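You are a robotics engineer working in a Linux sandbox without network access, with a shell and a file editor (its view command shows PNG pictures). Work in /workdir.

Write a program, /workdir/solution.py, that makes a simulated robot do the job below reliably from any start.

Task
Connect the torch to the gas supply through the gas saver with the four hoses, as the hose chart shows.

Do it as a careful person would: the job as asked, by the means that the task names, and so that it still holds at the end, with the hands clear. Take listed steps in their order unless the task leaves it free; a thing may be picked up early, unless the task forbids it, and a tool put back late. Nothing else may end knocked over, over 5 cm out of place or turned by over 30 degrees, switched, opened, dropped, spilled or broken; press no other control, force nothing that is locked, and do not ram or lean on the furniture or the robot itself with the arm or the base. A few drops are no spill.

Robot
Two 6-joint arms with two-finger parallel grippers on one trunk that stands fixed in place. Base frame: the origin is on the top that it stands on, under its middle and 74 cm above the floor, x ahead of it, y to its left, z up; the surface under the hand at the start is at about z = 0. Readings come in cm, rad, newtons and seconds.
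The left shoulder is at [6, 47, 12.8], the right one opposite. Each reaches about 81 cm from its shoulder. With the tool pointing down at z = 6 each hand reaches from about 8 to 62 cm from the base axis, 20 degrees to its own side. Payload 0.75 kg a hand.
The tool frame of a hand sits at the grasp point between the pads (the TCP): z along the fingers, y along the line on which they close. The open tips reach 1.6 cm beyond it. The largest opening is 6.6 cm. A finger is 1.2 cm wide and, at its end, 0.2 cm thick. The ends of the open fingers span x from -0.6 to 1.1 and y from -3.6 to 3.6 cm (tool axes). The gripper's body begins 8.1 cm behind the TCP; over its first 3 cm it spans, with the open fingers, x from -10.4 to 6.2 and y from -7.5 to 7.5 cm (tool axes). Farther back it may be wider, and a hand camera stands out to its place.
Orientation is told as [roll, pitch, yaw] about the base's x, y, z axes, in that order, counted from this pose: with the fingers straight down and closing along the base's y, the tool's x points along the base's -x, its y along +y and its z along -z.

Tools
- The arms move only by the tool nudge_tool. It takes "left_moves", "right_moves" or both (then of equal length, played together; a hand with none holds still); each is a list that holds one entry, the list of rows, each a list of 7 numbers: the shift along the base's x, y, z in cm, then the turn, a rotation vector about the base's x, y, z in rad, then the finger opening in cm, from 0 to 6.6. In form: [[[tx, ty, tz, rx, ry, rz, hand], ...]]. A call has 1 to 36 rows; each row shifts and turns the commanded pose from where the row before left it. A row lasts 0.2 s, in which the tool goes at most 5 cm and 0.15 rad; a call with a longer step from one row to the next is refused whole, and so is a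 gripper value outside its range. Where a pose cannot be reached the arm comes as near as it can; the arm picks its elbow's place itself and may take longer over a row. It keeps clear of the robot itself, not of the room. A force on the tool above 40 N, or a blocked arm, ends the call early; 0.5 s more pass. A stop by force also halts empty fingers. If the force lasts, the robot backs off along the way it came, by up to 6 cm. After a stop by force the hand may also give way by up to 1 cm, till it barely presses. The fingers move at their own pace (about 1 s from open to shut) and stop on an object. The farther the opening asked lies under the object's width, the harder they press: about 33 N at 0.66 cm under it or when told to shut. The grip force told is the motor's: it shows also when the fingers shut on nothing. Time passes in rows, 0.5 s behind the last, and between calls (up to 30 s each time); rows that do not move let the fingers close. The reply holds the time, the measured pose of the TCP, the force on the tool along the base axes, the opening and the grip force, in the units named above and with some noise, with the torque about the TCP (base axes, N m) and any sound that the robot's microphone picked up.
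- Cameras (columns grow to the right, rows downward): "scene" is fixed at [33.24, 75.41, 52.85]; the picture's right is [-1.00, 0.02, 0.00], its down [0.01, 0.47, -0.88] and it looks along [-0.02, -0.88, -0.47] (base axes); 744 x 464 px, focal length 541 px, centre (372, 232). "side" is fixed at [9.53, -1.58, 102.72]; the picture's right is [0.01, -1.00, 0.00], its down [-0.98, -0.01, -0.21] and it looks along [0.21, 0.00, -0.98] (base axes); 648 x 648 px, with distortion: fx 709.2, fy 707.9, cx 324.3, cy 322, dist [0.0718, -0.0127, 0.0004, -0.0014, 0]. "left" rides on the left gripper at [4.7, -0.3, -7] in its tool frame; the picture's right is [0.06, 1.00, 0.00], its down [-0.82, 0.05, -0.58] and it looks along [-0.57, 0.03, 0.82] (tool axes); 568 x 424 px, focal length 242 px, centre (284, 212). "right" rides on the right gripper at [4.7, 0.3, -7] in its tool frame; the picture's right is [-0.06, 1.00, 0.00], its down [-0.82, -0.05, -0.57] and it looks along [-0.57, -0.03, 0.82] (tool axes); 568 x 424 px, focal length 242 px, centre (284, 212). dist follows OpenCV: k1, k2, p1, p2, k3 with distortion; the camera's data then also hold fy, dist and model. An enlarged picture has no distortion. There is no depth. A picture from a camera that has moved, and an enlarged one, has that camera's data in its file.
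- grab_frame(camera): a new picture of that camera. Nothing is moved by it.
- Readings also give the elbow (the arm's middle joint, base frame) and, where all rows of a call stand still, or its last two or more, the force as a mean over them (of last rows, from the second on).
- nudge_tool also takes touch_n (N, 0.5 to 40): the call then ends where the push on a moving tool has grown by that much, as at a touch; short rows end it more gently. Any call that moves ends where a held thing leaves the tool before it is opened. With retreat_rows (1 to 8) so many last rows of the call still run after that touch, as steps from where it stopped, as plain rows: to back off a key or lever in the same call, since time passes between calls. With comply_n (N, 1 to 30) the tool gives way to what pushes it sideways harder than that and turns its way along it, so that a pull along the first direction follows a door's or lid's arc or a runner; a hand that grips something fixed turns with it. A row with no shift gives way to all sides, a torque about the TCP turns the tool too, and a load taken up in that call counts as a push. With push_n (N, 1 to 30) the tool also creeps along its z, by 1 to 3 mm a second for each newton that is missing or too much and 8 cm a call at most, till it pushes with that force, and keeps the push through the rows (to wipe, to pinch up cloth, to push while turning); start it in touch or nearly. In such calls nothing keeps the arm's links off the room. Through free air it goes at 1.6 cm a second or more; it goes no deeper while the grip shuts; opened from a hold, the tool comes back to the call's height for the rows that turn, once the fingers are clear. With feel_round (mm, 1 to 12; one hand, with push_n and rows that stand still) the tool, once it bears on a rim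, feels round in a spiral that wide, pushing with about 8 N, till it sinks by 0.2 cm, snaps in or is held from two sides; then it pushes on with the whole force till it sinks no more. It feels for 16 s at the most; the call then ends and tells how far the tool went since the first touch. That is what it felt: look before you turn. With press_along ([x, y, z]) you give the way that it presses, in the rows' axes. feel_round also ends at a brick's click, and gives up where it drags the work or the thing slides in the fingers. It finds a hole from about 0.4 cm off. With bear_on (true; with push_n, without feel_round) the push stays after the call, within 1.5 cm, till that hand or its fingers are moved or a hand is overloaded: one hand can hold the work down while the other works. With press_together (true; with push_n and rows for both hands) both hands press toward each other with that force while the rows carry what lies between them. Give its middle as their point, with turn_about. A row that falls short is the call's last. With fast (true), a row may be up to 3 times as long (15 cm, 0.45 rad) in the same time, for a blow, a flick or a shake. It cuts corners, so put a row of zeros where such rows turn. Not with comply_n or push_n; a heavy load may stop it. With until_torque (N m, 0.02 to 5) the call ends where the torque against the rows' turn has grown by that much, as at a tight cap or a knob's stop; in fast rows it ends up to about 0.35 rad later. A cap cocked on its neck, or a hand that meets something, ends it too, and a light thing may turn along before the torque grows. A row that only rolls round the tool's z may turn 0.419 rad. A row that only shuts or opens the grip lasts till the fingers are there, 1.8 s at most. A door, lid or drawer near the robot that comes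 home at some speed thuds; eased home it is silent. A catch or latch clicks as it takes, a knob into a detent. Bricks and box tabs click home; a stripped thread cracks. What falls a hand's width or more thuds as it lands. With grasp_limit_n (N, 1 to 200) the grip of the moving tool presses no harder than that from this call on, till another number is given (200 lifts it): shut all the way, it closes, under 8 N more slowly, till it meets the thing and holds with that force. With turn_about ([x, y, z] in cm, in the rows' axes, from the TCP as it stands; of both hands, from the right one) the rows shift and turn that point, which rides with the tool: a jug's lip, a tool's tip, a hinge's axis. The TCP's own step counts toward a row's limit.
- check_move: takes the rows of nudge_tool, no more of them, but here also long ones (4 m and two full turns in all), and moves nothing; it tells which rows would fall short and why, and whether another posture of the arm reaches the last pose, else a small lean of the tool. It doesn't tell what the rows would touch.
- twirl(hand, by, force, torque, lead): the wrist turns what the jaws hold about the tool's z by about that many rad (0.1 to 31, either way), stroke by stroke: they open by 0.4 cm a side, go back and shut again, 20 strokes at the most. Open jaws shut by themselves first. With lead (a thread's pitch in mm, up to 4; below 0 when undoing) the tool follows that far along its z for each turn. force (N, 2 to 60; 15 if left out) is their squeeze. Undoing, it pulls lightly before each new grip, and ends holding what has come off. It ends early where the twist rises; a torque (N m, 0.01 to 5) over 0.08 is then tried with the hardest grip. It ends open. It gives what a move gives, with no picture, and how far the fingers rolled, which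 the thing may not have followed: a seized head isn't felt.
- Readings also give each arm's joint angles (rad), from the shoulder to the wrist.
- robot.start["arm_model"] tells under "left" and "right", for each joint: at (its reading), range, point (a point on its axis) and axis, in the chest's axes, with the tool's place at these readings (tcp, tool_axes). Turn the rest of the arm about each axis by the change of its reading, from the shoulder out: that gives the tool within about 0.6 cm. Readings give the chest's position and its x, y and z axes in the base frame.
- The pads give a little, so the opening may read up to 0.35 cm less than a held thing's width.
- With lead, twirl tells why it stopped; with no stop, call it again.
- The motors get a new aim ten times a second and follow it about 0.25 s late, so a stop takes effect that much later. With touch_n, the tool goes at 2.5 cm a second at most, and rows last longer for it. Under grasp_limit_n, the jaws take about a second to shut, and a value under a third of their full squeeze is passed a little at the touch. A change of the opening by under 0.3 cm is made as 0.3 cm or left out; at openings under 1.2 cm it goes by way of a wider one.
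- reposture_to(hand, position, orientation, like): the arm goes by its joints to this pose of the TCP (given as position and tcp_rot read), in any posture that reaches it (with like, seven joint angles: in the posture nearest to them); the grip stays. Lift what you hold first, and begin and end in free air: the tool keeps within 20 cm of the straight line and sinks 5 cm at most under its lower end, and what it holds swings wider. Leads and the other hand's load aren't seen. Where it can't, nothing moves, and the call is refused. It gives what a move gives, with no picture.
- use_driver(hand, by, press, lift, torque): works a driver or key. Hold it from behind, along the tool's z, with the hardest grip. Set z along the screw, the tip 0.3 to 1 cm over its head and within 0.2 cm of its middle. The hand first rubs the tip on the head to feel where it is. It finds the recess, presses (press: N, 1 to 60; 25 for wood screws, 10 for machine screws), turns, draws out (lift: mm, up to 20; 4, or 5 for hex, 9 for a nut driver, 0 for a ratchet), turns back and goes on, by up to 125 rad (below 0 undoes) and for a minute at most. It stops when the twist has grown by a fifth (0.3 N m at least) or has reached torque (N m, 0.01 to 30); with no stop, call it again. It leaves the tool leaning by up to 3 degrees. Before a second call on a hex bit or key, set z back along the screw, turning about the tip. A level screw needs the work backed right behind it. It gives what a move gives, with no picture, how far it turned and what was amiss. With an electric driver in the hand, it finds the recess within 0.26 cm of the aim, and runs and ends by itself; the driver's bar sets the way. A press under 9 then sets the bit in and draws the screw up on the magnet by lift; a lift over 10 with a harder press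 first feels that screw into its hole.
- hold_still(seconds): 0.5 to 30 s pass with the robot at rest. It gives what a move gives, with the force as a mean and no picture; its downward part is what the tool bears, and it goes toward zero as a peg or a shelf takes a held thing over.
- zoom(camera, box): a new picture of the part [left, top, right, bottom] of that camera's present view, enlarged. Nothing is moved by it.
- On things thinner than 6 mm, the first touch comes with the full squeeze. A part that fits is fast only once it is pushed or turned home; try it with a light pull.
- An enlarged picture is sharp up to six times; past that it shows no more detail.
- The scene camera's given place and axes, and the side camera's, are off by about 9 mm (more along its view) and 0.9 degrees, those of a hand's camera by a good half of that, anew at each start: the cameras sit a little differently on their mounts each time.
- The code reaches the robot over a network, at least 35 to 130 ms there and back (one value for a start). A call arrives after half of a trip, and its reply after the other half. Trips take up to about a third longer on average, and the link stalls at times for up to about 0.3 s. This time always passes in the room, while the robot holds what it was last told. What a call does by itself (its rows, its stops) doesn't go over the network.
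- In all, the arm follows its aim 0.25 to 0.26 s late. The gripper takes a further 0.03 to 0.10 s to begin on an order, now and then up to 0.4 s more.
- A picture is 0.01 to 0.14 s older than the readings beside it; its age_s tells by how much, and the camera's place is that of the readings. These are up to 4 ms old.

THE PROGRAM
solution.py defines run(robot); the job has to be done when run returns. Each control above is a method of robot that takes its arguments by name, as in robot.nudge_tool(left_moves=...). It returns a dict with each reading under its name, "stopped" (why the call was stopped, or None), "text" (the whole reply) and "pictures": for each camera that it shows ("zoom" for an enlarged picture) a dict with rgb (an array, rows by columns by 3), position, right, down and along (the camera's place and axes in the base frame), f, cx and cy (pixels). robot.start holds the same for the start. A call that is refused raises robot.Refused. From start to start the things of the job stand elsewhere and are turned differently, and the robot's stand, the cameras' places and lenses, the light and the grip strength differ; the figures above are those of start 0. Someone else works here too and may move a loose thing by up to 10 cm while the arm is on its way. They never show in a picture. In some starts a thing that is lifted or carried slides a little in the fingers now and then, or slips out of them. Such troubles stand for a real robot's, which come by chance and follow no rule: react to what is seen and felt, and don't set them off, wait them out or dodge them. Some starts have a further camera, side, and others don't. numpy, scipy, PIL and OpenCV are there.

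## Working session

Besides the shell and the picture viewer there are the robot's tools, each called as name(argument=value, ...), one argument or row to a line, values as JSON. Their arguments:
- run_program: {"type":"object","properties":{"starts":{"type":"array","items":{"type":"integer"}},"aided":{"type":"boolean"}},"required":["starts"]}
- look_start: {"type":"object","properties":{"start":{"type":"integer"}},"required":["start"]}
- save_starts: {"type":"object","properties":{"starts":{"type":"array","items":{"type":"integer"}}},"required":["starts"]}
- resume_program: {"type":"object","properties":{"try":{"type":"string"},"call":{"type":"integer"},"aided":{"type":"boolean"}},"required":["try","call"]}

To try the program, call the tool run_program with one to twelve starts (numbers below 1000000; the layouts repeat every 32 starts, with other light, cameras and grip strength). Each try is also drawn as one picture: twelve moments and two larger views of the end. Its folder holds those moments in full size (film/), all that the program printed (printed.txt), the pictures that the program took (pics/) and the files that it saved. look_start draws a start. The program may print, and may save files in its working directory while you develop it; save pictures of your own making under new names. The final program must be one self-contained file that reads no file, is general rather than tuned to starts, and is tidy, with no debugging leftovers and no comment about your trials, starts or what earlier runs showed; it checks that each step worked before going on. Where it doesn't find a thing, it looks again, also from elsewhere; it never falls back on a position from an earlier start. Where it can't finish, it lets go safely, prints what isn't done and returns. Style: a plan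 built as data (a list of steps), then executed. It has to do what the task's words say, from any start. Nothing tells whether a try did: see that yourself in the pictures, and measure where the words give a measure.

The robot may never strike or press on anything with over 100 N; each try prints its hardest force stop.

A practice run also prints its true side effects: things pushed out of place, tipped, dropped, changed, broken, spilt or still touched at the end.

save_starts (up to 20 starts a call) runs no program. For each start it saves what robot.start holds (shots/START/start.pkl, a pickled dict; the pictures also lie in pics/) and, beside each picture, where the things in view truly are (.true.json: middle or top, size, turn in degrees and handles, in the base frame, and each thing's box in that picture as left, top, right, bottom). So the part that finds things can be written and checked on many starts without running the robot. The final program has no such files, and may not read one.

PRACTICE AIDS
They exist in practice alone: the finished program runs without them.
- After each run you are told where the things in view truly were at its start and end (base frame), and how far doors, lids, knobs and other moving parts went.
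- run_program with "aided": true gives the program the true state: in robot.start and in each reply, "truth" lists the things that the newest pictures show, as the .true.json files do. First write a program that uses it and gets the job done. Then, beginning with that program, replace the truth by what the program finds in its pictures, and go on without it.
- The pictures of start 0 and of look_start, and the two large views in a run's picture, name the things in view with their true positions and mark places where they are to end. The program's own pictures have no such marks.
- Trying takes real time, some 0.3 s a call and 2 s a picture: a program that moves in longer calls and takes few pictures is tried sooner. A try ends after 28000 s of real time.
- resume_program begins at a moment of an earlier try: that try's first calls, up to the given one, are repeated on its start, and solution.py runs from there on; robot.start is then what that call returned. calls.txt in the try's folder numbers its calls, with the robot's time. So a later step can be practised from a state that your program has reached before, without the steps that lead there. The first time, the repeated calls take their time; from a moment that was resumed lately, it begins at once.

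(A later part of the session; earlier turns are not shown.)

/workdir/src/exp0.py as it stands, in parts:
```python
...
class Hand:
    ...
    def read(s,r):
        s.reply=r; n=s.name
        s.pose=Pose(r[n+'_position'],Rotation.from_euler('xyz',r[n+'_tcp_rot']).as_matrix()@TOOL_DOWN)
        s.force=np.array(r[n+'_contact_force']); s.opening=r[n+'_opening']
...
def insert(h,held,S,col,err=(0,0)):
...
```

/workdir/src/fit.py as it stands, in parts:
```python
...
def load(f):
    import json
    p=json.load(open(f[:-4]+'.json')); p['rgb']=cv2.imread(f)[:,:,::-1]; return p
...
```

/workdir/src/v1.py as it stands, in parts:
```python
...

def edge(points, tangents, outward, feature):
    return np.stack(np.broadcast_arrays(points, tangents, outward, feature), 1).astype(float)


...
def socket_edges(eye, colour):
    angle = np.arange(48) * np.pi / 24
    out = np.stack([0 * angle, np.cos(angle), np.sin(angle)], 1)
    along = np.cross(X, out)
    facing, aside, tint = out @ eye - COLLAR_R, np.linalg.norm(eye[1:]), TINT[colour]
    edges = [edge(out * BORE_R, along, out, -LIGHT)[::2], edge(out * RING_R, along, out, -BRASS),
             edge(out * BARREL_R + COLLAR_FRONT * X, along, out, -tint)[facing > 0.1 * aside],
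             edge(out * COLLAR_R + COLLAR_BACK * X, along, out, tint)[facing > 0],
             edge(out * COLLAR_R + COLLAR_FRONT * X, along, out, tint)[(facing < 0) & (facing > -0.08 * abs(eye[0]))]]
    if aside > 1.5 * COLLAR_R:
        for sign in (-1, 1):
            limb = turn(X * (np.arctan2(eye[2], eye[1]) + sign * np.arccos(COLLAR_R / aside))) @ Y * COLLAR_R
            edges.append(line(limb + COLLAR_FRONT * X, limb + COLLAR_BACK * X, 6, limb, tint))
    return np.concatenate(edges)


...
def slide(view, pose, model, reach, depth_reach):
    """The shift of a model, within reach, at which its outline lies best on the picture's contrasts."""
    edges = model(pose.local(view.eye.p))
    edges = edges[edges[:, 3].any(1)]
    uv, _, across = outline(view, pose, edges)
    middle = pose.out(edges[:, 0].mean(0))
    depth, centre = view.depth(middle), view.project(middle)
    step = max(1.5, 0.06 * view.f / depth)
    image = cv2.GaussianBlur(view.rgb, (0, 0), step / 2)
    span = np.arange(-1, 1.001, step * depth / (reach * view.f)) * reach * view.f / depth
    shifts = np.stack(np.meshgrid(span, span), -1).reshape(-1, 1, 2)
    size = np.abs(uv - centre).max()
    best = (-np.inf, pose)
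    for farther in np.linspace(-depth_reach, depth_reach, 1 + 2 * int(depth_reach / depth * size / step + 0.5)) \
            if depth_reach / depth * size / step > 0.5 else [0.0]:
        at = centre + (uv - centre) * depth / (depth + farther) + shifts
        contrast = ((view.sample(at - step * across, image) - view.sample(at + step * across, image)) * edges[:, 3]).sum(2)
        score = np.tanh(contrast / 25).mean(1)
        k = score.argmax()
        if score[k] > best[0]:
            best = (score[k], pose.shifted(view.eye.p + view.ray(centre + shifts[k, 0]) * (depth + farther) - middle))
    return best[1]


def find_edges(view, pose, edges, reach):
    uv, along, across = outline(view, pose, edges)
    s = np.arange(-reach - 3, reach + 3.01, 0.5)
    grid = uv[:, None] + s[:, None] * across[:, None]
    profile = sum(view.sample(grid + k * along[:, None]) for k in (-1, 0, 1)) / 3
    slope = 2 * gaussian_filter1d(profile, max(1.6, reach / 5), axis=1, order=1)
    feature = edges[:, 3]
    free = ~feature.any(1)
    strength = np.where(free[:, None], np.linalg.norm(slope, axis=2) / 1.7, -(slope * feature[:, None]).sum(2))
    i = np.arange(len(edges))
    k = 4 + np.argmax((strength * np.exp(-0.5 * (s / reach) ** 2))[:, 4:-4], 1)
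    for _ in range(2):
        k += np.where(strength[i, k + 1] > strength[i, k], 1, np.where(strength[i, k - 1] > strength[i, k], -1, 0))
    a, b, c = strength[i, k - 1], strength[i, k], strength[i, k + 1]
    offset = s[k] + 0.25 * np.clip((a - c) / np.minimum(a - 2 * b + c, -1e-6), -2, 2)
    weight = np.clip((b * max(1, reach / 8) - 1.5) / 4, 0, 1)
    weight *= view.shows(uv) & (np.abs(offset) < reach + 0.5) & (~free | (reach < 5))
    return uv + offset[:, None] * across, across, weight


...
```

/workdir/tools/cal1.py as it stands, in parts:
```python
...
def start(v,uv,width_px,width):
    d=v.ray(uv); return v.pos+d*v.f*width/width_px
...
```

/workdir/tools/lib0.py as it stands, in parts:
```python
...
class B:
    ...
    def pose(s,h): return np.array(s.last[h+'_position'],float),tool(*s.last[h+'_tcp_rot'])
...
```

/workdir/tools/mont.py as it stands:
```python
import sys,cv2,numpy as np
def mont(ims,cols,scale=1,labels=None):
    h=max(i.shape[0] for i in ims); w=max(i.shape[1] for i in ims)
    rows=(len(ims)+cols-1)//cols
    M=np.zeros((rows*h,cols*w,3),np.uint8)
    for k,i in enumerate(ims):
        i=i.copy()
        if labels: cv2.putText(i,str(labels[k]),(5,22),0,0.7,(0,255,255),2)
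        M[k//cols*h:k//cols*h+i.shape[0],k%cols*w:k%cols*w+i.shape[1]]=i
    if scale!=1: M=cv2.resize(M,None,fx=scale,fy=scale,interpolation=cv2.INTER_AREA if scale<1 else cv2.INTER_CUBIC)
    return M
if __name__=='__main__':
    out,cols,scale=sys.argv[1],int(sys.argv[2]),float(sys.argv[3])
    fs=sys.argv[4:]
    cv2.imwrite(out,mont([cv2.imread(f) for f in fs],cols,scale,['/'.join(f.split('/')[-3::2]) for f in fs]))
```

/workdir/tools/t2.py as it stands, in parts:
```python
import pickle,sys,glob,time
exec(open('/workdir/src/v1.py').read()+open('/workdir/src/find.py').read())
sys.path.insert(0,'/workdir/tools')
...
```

```bash
cd /workdir; mkdir -p prog; cat > prog/0_base.py <<'E'
"""Connects the torch to the gas supply through the gas saver with the four hoses.

The hand cameras find the sockets and the plugs and follow each hose from end to end. Each plug is taken by its
hexagon, brought before its socket by sight, felt into the bore and pushed till it clicks. Lengths are in cm.
"""
import itertools
from dataclasses import dataclass, field
from functools import cached_property, partial

import cv2
import numpy as np
from scipy.ndimage import gaussian_filter1d
from scipy.optimize import least_squares
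from scipy.spatial.transform import Rotation

X, Y, Z = np.eye(3)

# The pairs of sockets from left to right, and which of them the hose chart joins, like colour to like.
PORTS = ('supply', 'gas saver IN', 'gas saver OUT', 'torch')
CHART = (('supply', 'gas saver IN'), ('gas saver OUT', 'torch'))
COLOURS = ('red', 'blue')

# A plug's frame lies in the middle of its coloured hexagon, a socket's in its face; x runs the way the plug goes in.
HEX_R, BODY_END, NUT_END, TIP_END, FERRULE_R, FERRULE_END, HOSE_R = 1.0, 1.05, 1.95, 3.35, 0.56, -2.25, 0.45
BORE_R, RING_R, BARREL_R, COLLAR_R, COLLAR_FRONT, COLLAR_BACK = 0.445, 0.513, 1.02, 1.145, 0.36, 1.15
PLUG_HEIGHT, SOCKET_HEIGHT, SUPPLY_HEIGHT = 0.87, 4.5, 15.5
HOME_DEPTH, LATCHED_DEPTH = 1.35, 1.2
HOSE_LENGTH = {'red': 27.0, 'blue': 47.0}

# How red, green and blue change from a part to what lies beside it.
TINT = {'red': np.array([0.63, -1.0, 0.37]), 'blue': np.array([-0.7, 0.0, 0.7])}
BRASS, LIGHT, ANY = np.array([0.5, 0.5, -1.0]), np.ones(3) / 3, np.zeros(3)

TOOL_DOWN = np.diag([-1.0, 1.0, -1.0])
PINCH = np.array([0.35, 0.0, 1.0])
TILT, WRIST_BACK, ARM_REACH, TRUNK_ROOM, TRAVEL_HEIGHT = 0.3, 20.0, 59.5, 20.5, 12.0


class Setback(Exception):
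    """A step did not work out and has to be begun anew."""


# ---------------------------------------------------------------- geometry

def norm(v):
    return np.linalg.norm(v, axis=-1)


def unit(v):
    return v / np.maximum(norm(v)[..., None], 1e-9)


def turn(vector):
    return Rotation.from_rotvec(vector).as_matrix()


def turn_of(R):
    return Rotation.from_matrix(R).as_rotvec()


def swing(a, b):
    """The shortest turn that takes the direction a to the direction b."""
    across = np.cross(a, b)
    return turn(unit(across) * np.arctan2(norm(across), a @ b))


def tool(heading, tilt, roll=0.0):
    """The tool's axes with the fingers tilted forward along a heading and rolled about it."""
    return turn(Z * heading) @ turn(X * roll) @ turn(-Y * tilt) @ TOOL_DOWN


def grid(xs, ys, zs):
    return np.stack(np.meshgrid(xs, ys, zs), -1).reshape(-1, 3).astype(float)


class Pose:
    def __init__(self, p=(0, 0, 0), R=np.eye(3)):
        self.p, self.R = np.array(p, float), np.array(R, float)

    def __matmul__(self, other):
        return Pose(self.p + self.R @ other.p, self.R @ other.R)

    def inverse(self):
        return Pose(-self.p @ self.R, self.R.T)

    def out(self, points):
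        return self.p + points @ self.R.T

    def local(self, points):
        return (points - self.p) @ self.R

    def shifted(self, step):
        return Pose(self.p + step, self.R)

    def turned(self, R, about):
        return Pose(about + R @ (self.p - about), R @ self.R)

    def drawn_back(self, length):
        return self.shifted(-length * self.R[:, 2])

    def level(self):
        return Pose(self.p, turn(Z * self.heading))

    @property
    def axis(self):
        return self.R[:, 0]

    @property
    def heading(self):
        return np.arctan2(self.R[1, 0], self.R[0, 0])


# ---------------------------------------------------------------- pictures

def eye_of(picture):
    axes = np.array([picture['right'], picture['down'], picture['along']]).T
    return Pose(picture['position'], Rotation.from_matrix(axes).as_matrix())


class View:
    def __init__(self, picture, eye, balance):
        self.rgb = (np.asarray(picture['rgb']) * balance).astype(np.float32)
        self.eye, self.f, self.centre = eye, picture['f'], np.array([picture['cx'], picture['cy']])

    @cached_property
    def paints(self):
        """How red, blue and brassy each pixel is, from 0 to 1, and how light."""
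        r, g, b = np.moveaxis(cv2.GaussianBlur(self.rgb, (0, 0), 0.6), 2, 0)
        red = np.clip(((r - np.maximum(g, b)) / (r + 20) - 0.25) / 0.15, 0, 1)
        blue = np.clip(((b - np.maximum(r, g)) / (b + 20) - 0.12) / 0.12, 0, 1)
        brass = np.clip(((np.minimum(r, g) - b) / (g + 20) - 0.1) / 0.12, 0, 1) * (1 - red)
        glare = np.clip((g - 190) / 30, 0, 0.7)
        return {'red': red, 'blue': blue, 'brass': np.maximum(brass, glare), 'light': (r + g + b) / 3}

    def project(self, points):
        q = self.eye.local(points)
        return self.centre + self.f * q[..., :2] / np.maximum(q[..., 2:], 0.1)

    def ray(self, uv):
        return self.eye.R @ np.append((uv - self.centre) / self.f, 1)

    def depth(self, point):
        return self.eye.local(point)[2]

    def at_height(self, point, height):
        """The point at that height that lies in the same line of sight."""
        return self.eye.p + (point - self.eye.p) * (height - self.eye.p[2]) / (point[2] - self.eye.p[2])

    def shows(self, uv, margin=2):
        return ((uv > margin) & (uv < np.array(self.rgb.shape[1::-1]) - margin)).all(-1)

    def sample(self, uv, image):
        flat = (uv - 0.5).astype(np.float32).reshape(-1, 1, 2)
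        parts = [cv2.remap(image, part, None, cv2.INTER_LINEAR, borderMode=cv2.BORDER_REPLICATE)
                 for part in np.array_split(flat, 1 + len(flat) // 30000)]
        return np.concatenate(parts).reshape(uv.shape[:-1] + image.shape[2:])

    def paint(self, name, points):
        uv = self.project(points)
        return self.sample(uv, self.paints[name]) * self.shows(uv, 0)
E
cat > prog/1_find.py <<'E'


# ---------------------------------------------------------------- finding things by their colours

def arc(x, radius, angles):
    return np.stack([x + 0 * angles, radius * np.sin(angles), radius * np.cos(angles)], 1)


def plug_likeness(mean, colour):
    along = [-0.6, 0, 0.6]
    body = np.minimum(*[mean(colour, grid(along, y, 0)) for y in (-0.7, 0.7)]) * mean(colour, grid(along, [-0.3, 0.3], 0.6))
    nut = mean('brass', grid([1.35, 1.7], [-0.6, 0, 0.6], 0.7))
    nipple = mean('brass', grid([2.7, 3.0], [-0.1, 0.1], 0.2))
    beside = mean(colour, grid(along, [-1.5, 1.5], 0))
    ferrule = mean(colour, grid([-1.6, -1.9], [-0.3, 0.3], 0.4))
    hose = mean(colour, grid([-2.9, -3.4, -3.9], [-0.2, 0, 0.2], 0))
    return body * np.sqrt(nut) * (1 - 0.4 * beside) * (1 - 0.4 * ferrule) * (0.3 + 0.55 * hose + 0.15 * nipple)


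def socket_likeness(mean, colour):
    around = np.arange(12) * np.pi / 6
    collar = mean(colour, arc(0.75, COLLAR_R, np.linspace(-1.1, 1.1, 7)))
    face = arc(0, 0.75, around)
    bore = 1 - mean('light', arc(0, 0.2, around[::3])) / (mean('light', face) + 1)
    return collar * mean('brass', face) * np.clip(bore / 0.35, 0, 1)


def hose_likeness(mean, colour):
    along = np.linspace(-1, 1, 5)
    return mean(colour, grid(along, [-0.3, 0, 0.3], 0)) * (1 - mean(colour, grid(along, [-0.65, 0.65], 0)))


def search(view, likeness, colour, middle, reach, headings, least, coloured=0 * X):
    """The places round middle, at its height, where the picture is like the thing, as (likeness, pose), best first."""
    places = middle + grid(*[np.arange(-r, r + 0.01, 0.2) for r in reach], 0)
    places = places[view.paint(colour, places + coloured) > 0.6] if len(places) else places
    if not len(places):
        return []

    def mean(heading, name, points):
        return view.paint(name, places[:, None] + points @ turn(Z * heading).T).mean(1)

    scores, found = np.array([likeness(partial(mean, heading), colour) for heading in headings]), []
    while scores.max() > least:
        near = norm(places - places[scores.max(0).argmax()]) < 1.8
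        weight = np.maximum(scores - 0.85 * scores.max(), 0) * near
        heading = np.angle(weight.sum(1) @ np.exp(1j * np.array(headings)))
        found.append((scores.max(), Pose(weight.sum(0) @ places / weight.sum(), turn(Z * heading))))
        scores[:, near] = 0
    return found


def search_near(view, likeness, colour, pose, reach, least):
    """The thing that lies nearest to where it was expected, turned about the same way."""
    found = search(view, likeness, colour, pose.p, (reach, reach), pose.heading + np.linspace(-0.6, 0.6, 9), least)
    if not found:
        raise Setback(f'the {colour} hose is not where it was seen')
    return min(found, key=lambda hit: norm(hit[1].p - pose.p) - 2 * hit[0])[1]


def search_sockets(view, colour, middle, reach):
    return search(view, socket_likeness, colour, middle, reach, [0.0], 0.3, np.array([0.75, 0, COLLAR_R]))


def follow_hose(views, colour, start, ends):
    """Follows a hose back from the plug at start. Gives the best way to each of the ends that it meets: (cost, path)."""
    step, bends, length = 0.7, np.linspace(-0.36, 0.36, 9), HOSE_LENGTH[colour]
    paths, heading, cost = start.out(FERRULE_END * X)[None, None], np.array([start.heading + np.pi]), np.zeros(1)
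    best = {}
    for count in range(1, int(1.3 * length / step)):
        parent = np.repeat(np.arange(len(cost)), len(bends))
        bend = np.tile(bends, len(cost))
        heading = heading[parent] + bend
        way = np.stack([np.cos(heading), np.sin(heading), 0 * heading], 1)
        at = paths[parent, -1] + step * way
        at[:, 2] = HOSE_R
        own, other = (np.max([view.paint(name, at) for view in views], 0) for name in sorted(COLOURS, key=colour.__ne__))
        cost = cost[parent] + 1 - np.maximum(own, 0.75 * other) + 5 * bend ** 2
        order = np.argsort(cost)
        cells = np.round(np.c_[at[:, :2] / 0.3, heading / 0.2])[order] @ [1e6, 1e3, 1]
        kept = order[np.sort(np.unique(cells, return_index=True)[1])[:500]]
        paths = np.concatenate([paths[parent[kept]], at[kept, None]], 1)
        heading, way, cost = heading[kept], way[kept], cost[kept]
        for k, end in enumerate(ends):
            miss = norm((paths[:, -1] - end.out(FERRULE_END * X))[:, :2])
            total = cost + 3 * miss + 3 * (1 - way @ end.axis) + (8 * (count * step / length - 1)) ** 2 + 99 * (miss > 2)
            if total.min() < best.get(k, (25,))[0]:
                best[k] = (total.min(), paths[total.argmin()])
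    return best
E
python - <<'E'
s=open('/workdir/src/v1.py').read()
s=s[s.index('def edge('):]
s=s.replace("view.sample(grid + k * along[:, None])","view.sample(across_edge + k * along[:, None], view.rgb)").replace("    grid = uv[:, None]","    across_edge = uv[:, None]")
s=s.replace("np.linalg.norm(slope, axis=2)","norm(slope)").replace("np.linalg.norm(eye[1:])","norm(eye[1:])")
s=s.replace("""    best = (-np.inf, pose)
    for farther in np.linspace(-depth_reach, depth_reach, 1 + 2 * int(depth_reach / depth * size / step + 0.5)) \\
            if depth_reach / depth * size / step > 0.5 else [0.0]:
""","""    layers = int(depth_reach / depth * size / step + 0.5)
    best = (-np.inf, pose)
    for farther in np.arange(-layers, layers + 1) * depth_reach / max(layers, 1):
""")
open('/workdir/prog/2_fit.py','w').write("\n\n# ---------------------------------------------------------------- measuring things by their edges\n\n"+s.rstrip()+"\n")
E
cat > tools/t3.py <<'E'
import pickle,sys,glob,time
exec(''.join(open(f).read() for f in sorted(glob.glob('/workdir/prog/[012]*.py'))))
sys.path.insert(0,'/workdir/tools')
from mont import mont
np.set_printoptions(precision=1,suppress=True,linewidth=200)
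for s in (2,3,5,9,12,16,17,18,24,25,30,31):
    st,D=pickle.load(open(f'/workdir/runs/016_start{s}/log.pkl','rb'))
    for n in ('left','right'):
        ds=[d for d in D if d['hand']==n][:3]
        gain=130/np.median(ds[0]['pic']['rgb'][:140].reshape(-1,3),0)
        V=[View(d['pic'],eye_of(d['pic']),gain) for d in ds]
        t0=time.time();o=''
        for c in COLOURS:
            hits=sorted([h for v in V for h in search(v,plug_likeness,c,np.array([35,0,0.87]),(30,55),np.arange(24)*np.pi/12,0.35,0.5*Z)],key=lambda h:-h[0])
            P=[]
            for sc,p in hits:
                if all(norm(p.p-q.p)>2.5 for q in P): P.append(p)
            P.sort(key=lambda p:-p.p[1]); o+=f' | {c} {len(P)}:'
            for i,p in enumerate(P):
                for j,(cost,path) in follow_hose(V,c,p,P).items():
                    if j>i: o+=f' {p.p[1]:.0f}>{P[j].p[1]:.0f} c{cost:.1f} L{0.7*(len(path)-1):.0f},'
        print(s,n[0],o,f'{time.time()-t0:.1f}s')
E
python tools/t3.py
```

```text
2 l  | red 5: 26>15 c3.7 L29, -3>-15 c4.4 L29, | blue 3: 29>4 c5.3 L46, 1.5s
2 r  | red 5: 27>16 c5.4 L30, -3>-16 c4.1 L29, | blue 3: -6>-31 c2.5 L46, 1.6s
3 l  | red 4: 29>14 c3.6 L30, -19>-33 c4.1 L29, | blue 4: 27>0 c2.6 L47, 27>6 c6.7 L56, 27>-19 c10.5 L60, 6>0 c12.4 L31, 6>-19 c2.5 L46, 0>-19 c7.8 L36, 1.8s
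3 r  | red 4: 31>16 c5.4 L31, -18>-32 c3.1 L29, | blue 4: 29>2 c2.5 L48, 29>7 c8.1 L57, 7>2 c13.2 L30, 7>-18 c2.3 L46, 2>-18 c8.0 L36, 1.7s
5 l  | red 5: 23>10 c4.0 L30, -16>-28 c4.2 L28, | blue 4: 29>2 c2.3 L47, -5>-27 c2.7 L45, 1.7s
5 r  | red 4: 19>5 c2.7 L27, -19>-31 c3.1 L27, | blue 4: 25>-1 c2.5 L46, -7>-29 c2.5 L45, 1.6s
9 l  | red 4: 15>1 c2.6 L28, -13>-25 c3.3 L29, | blue 3: 17>-6 c2.0 L46, 1.4s
9 r  | red 4: 16>1 c4.2 L30, -13>-28 c3.1 L29, | blue 4: 17>-6 c2.2 L48, -17>-42 c2.9 L47, 1.7s
12 l  | red 4: 15>1 c3.0 L29, -21>-33 c3.7 L30, | blue 4: 28>1 c2.3 L47, 28>5 c6.3 L55, 5>-22 c3.5 L46, 1>-22 c6.5 L37, 1.6s
12 r  | red 4: 13>-1 c3.2 L28, -22>-35 c2.9 L28, | blue 4: 26>-1 c2.6 L46, 26>3 c5.0 L54, 3>-24 c2.6 L46, -1>-24 c6.2 L37, 1.7s
16 l  | red 5: 15>3 c3.1 L29, -16>-28 c3.3 L29, | blue 4: 34>9 c2.5 L46, -2>-29 c2.6 L47, 1.8s
16 r  | red 5: 16>4 c4.0 L30, -16>-27 c3.5 L29, | blue 4: 35>11 c3.8 L48, -1>-27 c2.2 L47, 1.9s
17 l  | red 3: 12>-1 c3.5 L30, | blue 3: 19>-9 c3.2 L47, 19>-17 c21.9 L57, 1.2s
17 r  | red 4: 11>-2 c2.9 L28, -25>-39 c5.0 L30, | blue 4: 16>-10 c2.1 L46, -18>-44 c2.8 L48, 1.6s
18 l  | red 5: 23>10 c3.0 L29, -1>-14 c4.3 L27, | blue 3: 30>6 c2.6 L46, 1.5s
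18 r  | red 4: 22>8 c3.8 L30, -3>-17 c4.2 L30, | blue 4: 27>3 c2.9 L46, -9>-33 c3.1 L46, 1.7s
24 l  | red 4: 32>19 c3.4 L30, -7>-20 c6.5 L29, | blue 4: 33>7 c14.6 L42, 33>6 c2.5 L48, 7>-17 c3.4 L47, 6>-17 c15.6 L60, 1.7s
24 r  | red 4: 30>17 c2.5 L27, -7>-19 c5.3 L27, | blue 3: 7>-17 c2.4 L46, 6>-17 c13.1 L59, 1.4s
25 l  | red 4: 19>4 c4.2 L30, -11>-25 c4.8 L30, | blue 4: 22>-6 c3.4 L48, 22>-10 c17.7 L60, -10>-37 c19.9 L50, 1.6s
25 r  | red 4: 25>9 c4.5 L29, -4>-19 c3.2 L29, | blue 4: 28>-1 c13.1 L48, 28>-3 c24.4 L59, -3>-26 c4.5 L46, 1.6s
30 l  | red 3: 11>-1 c3.5 L29, | blue 3: 17>-9 c2.8 L47, 1.3s
30 r  | red 4: 14>3 c4.1 L29, -27>-41 c3.0 L27, | blue 4: 22>-5 c2.5 L47, -16>-41 c2.9 L45, 1.7s
31 l  | red 4: 16>4 c7.8 L29, | blue 3: 25>-2 c4.2 L46, 1.3s
31 r  | red 4: 13>2 c5.4 L28, -19>-32 c3.1 L28, | blue 4: 21>-4 c2.7 L45, -14>-39 c3.8 L46, 1.6s
```

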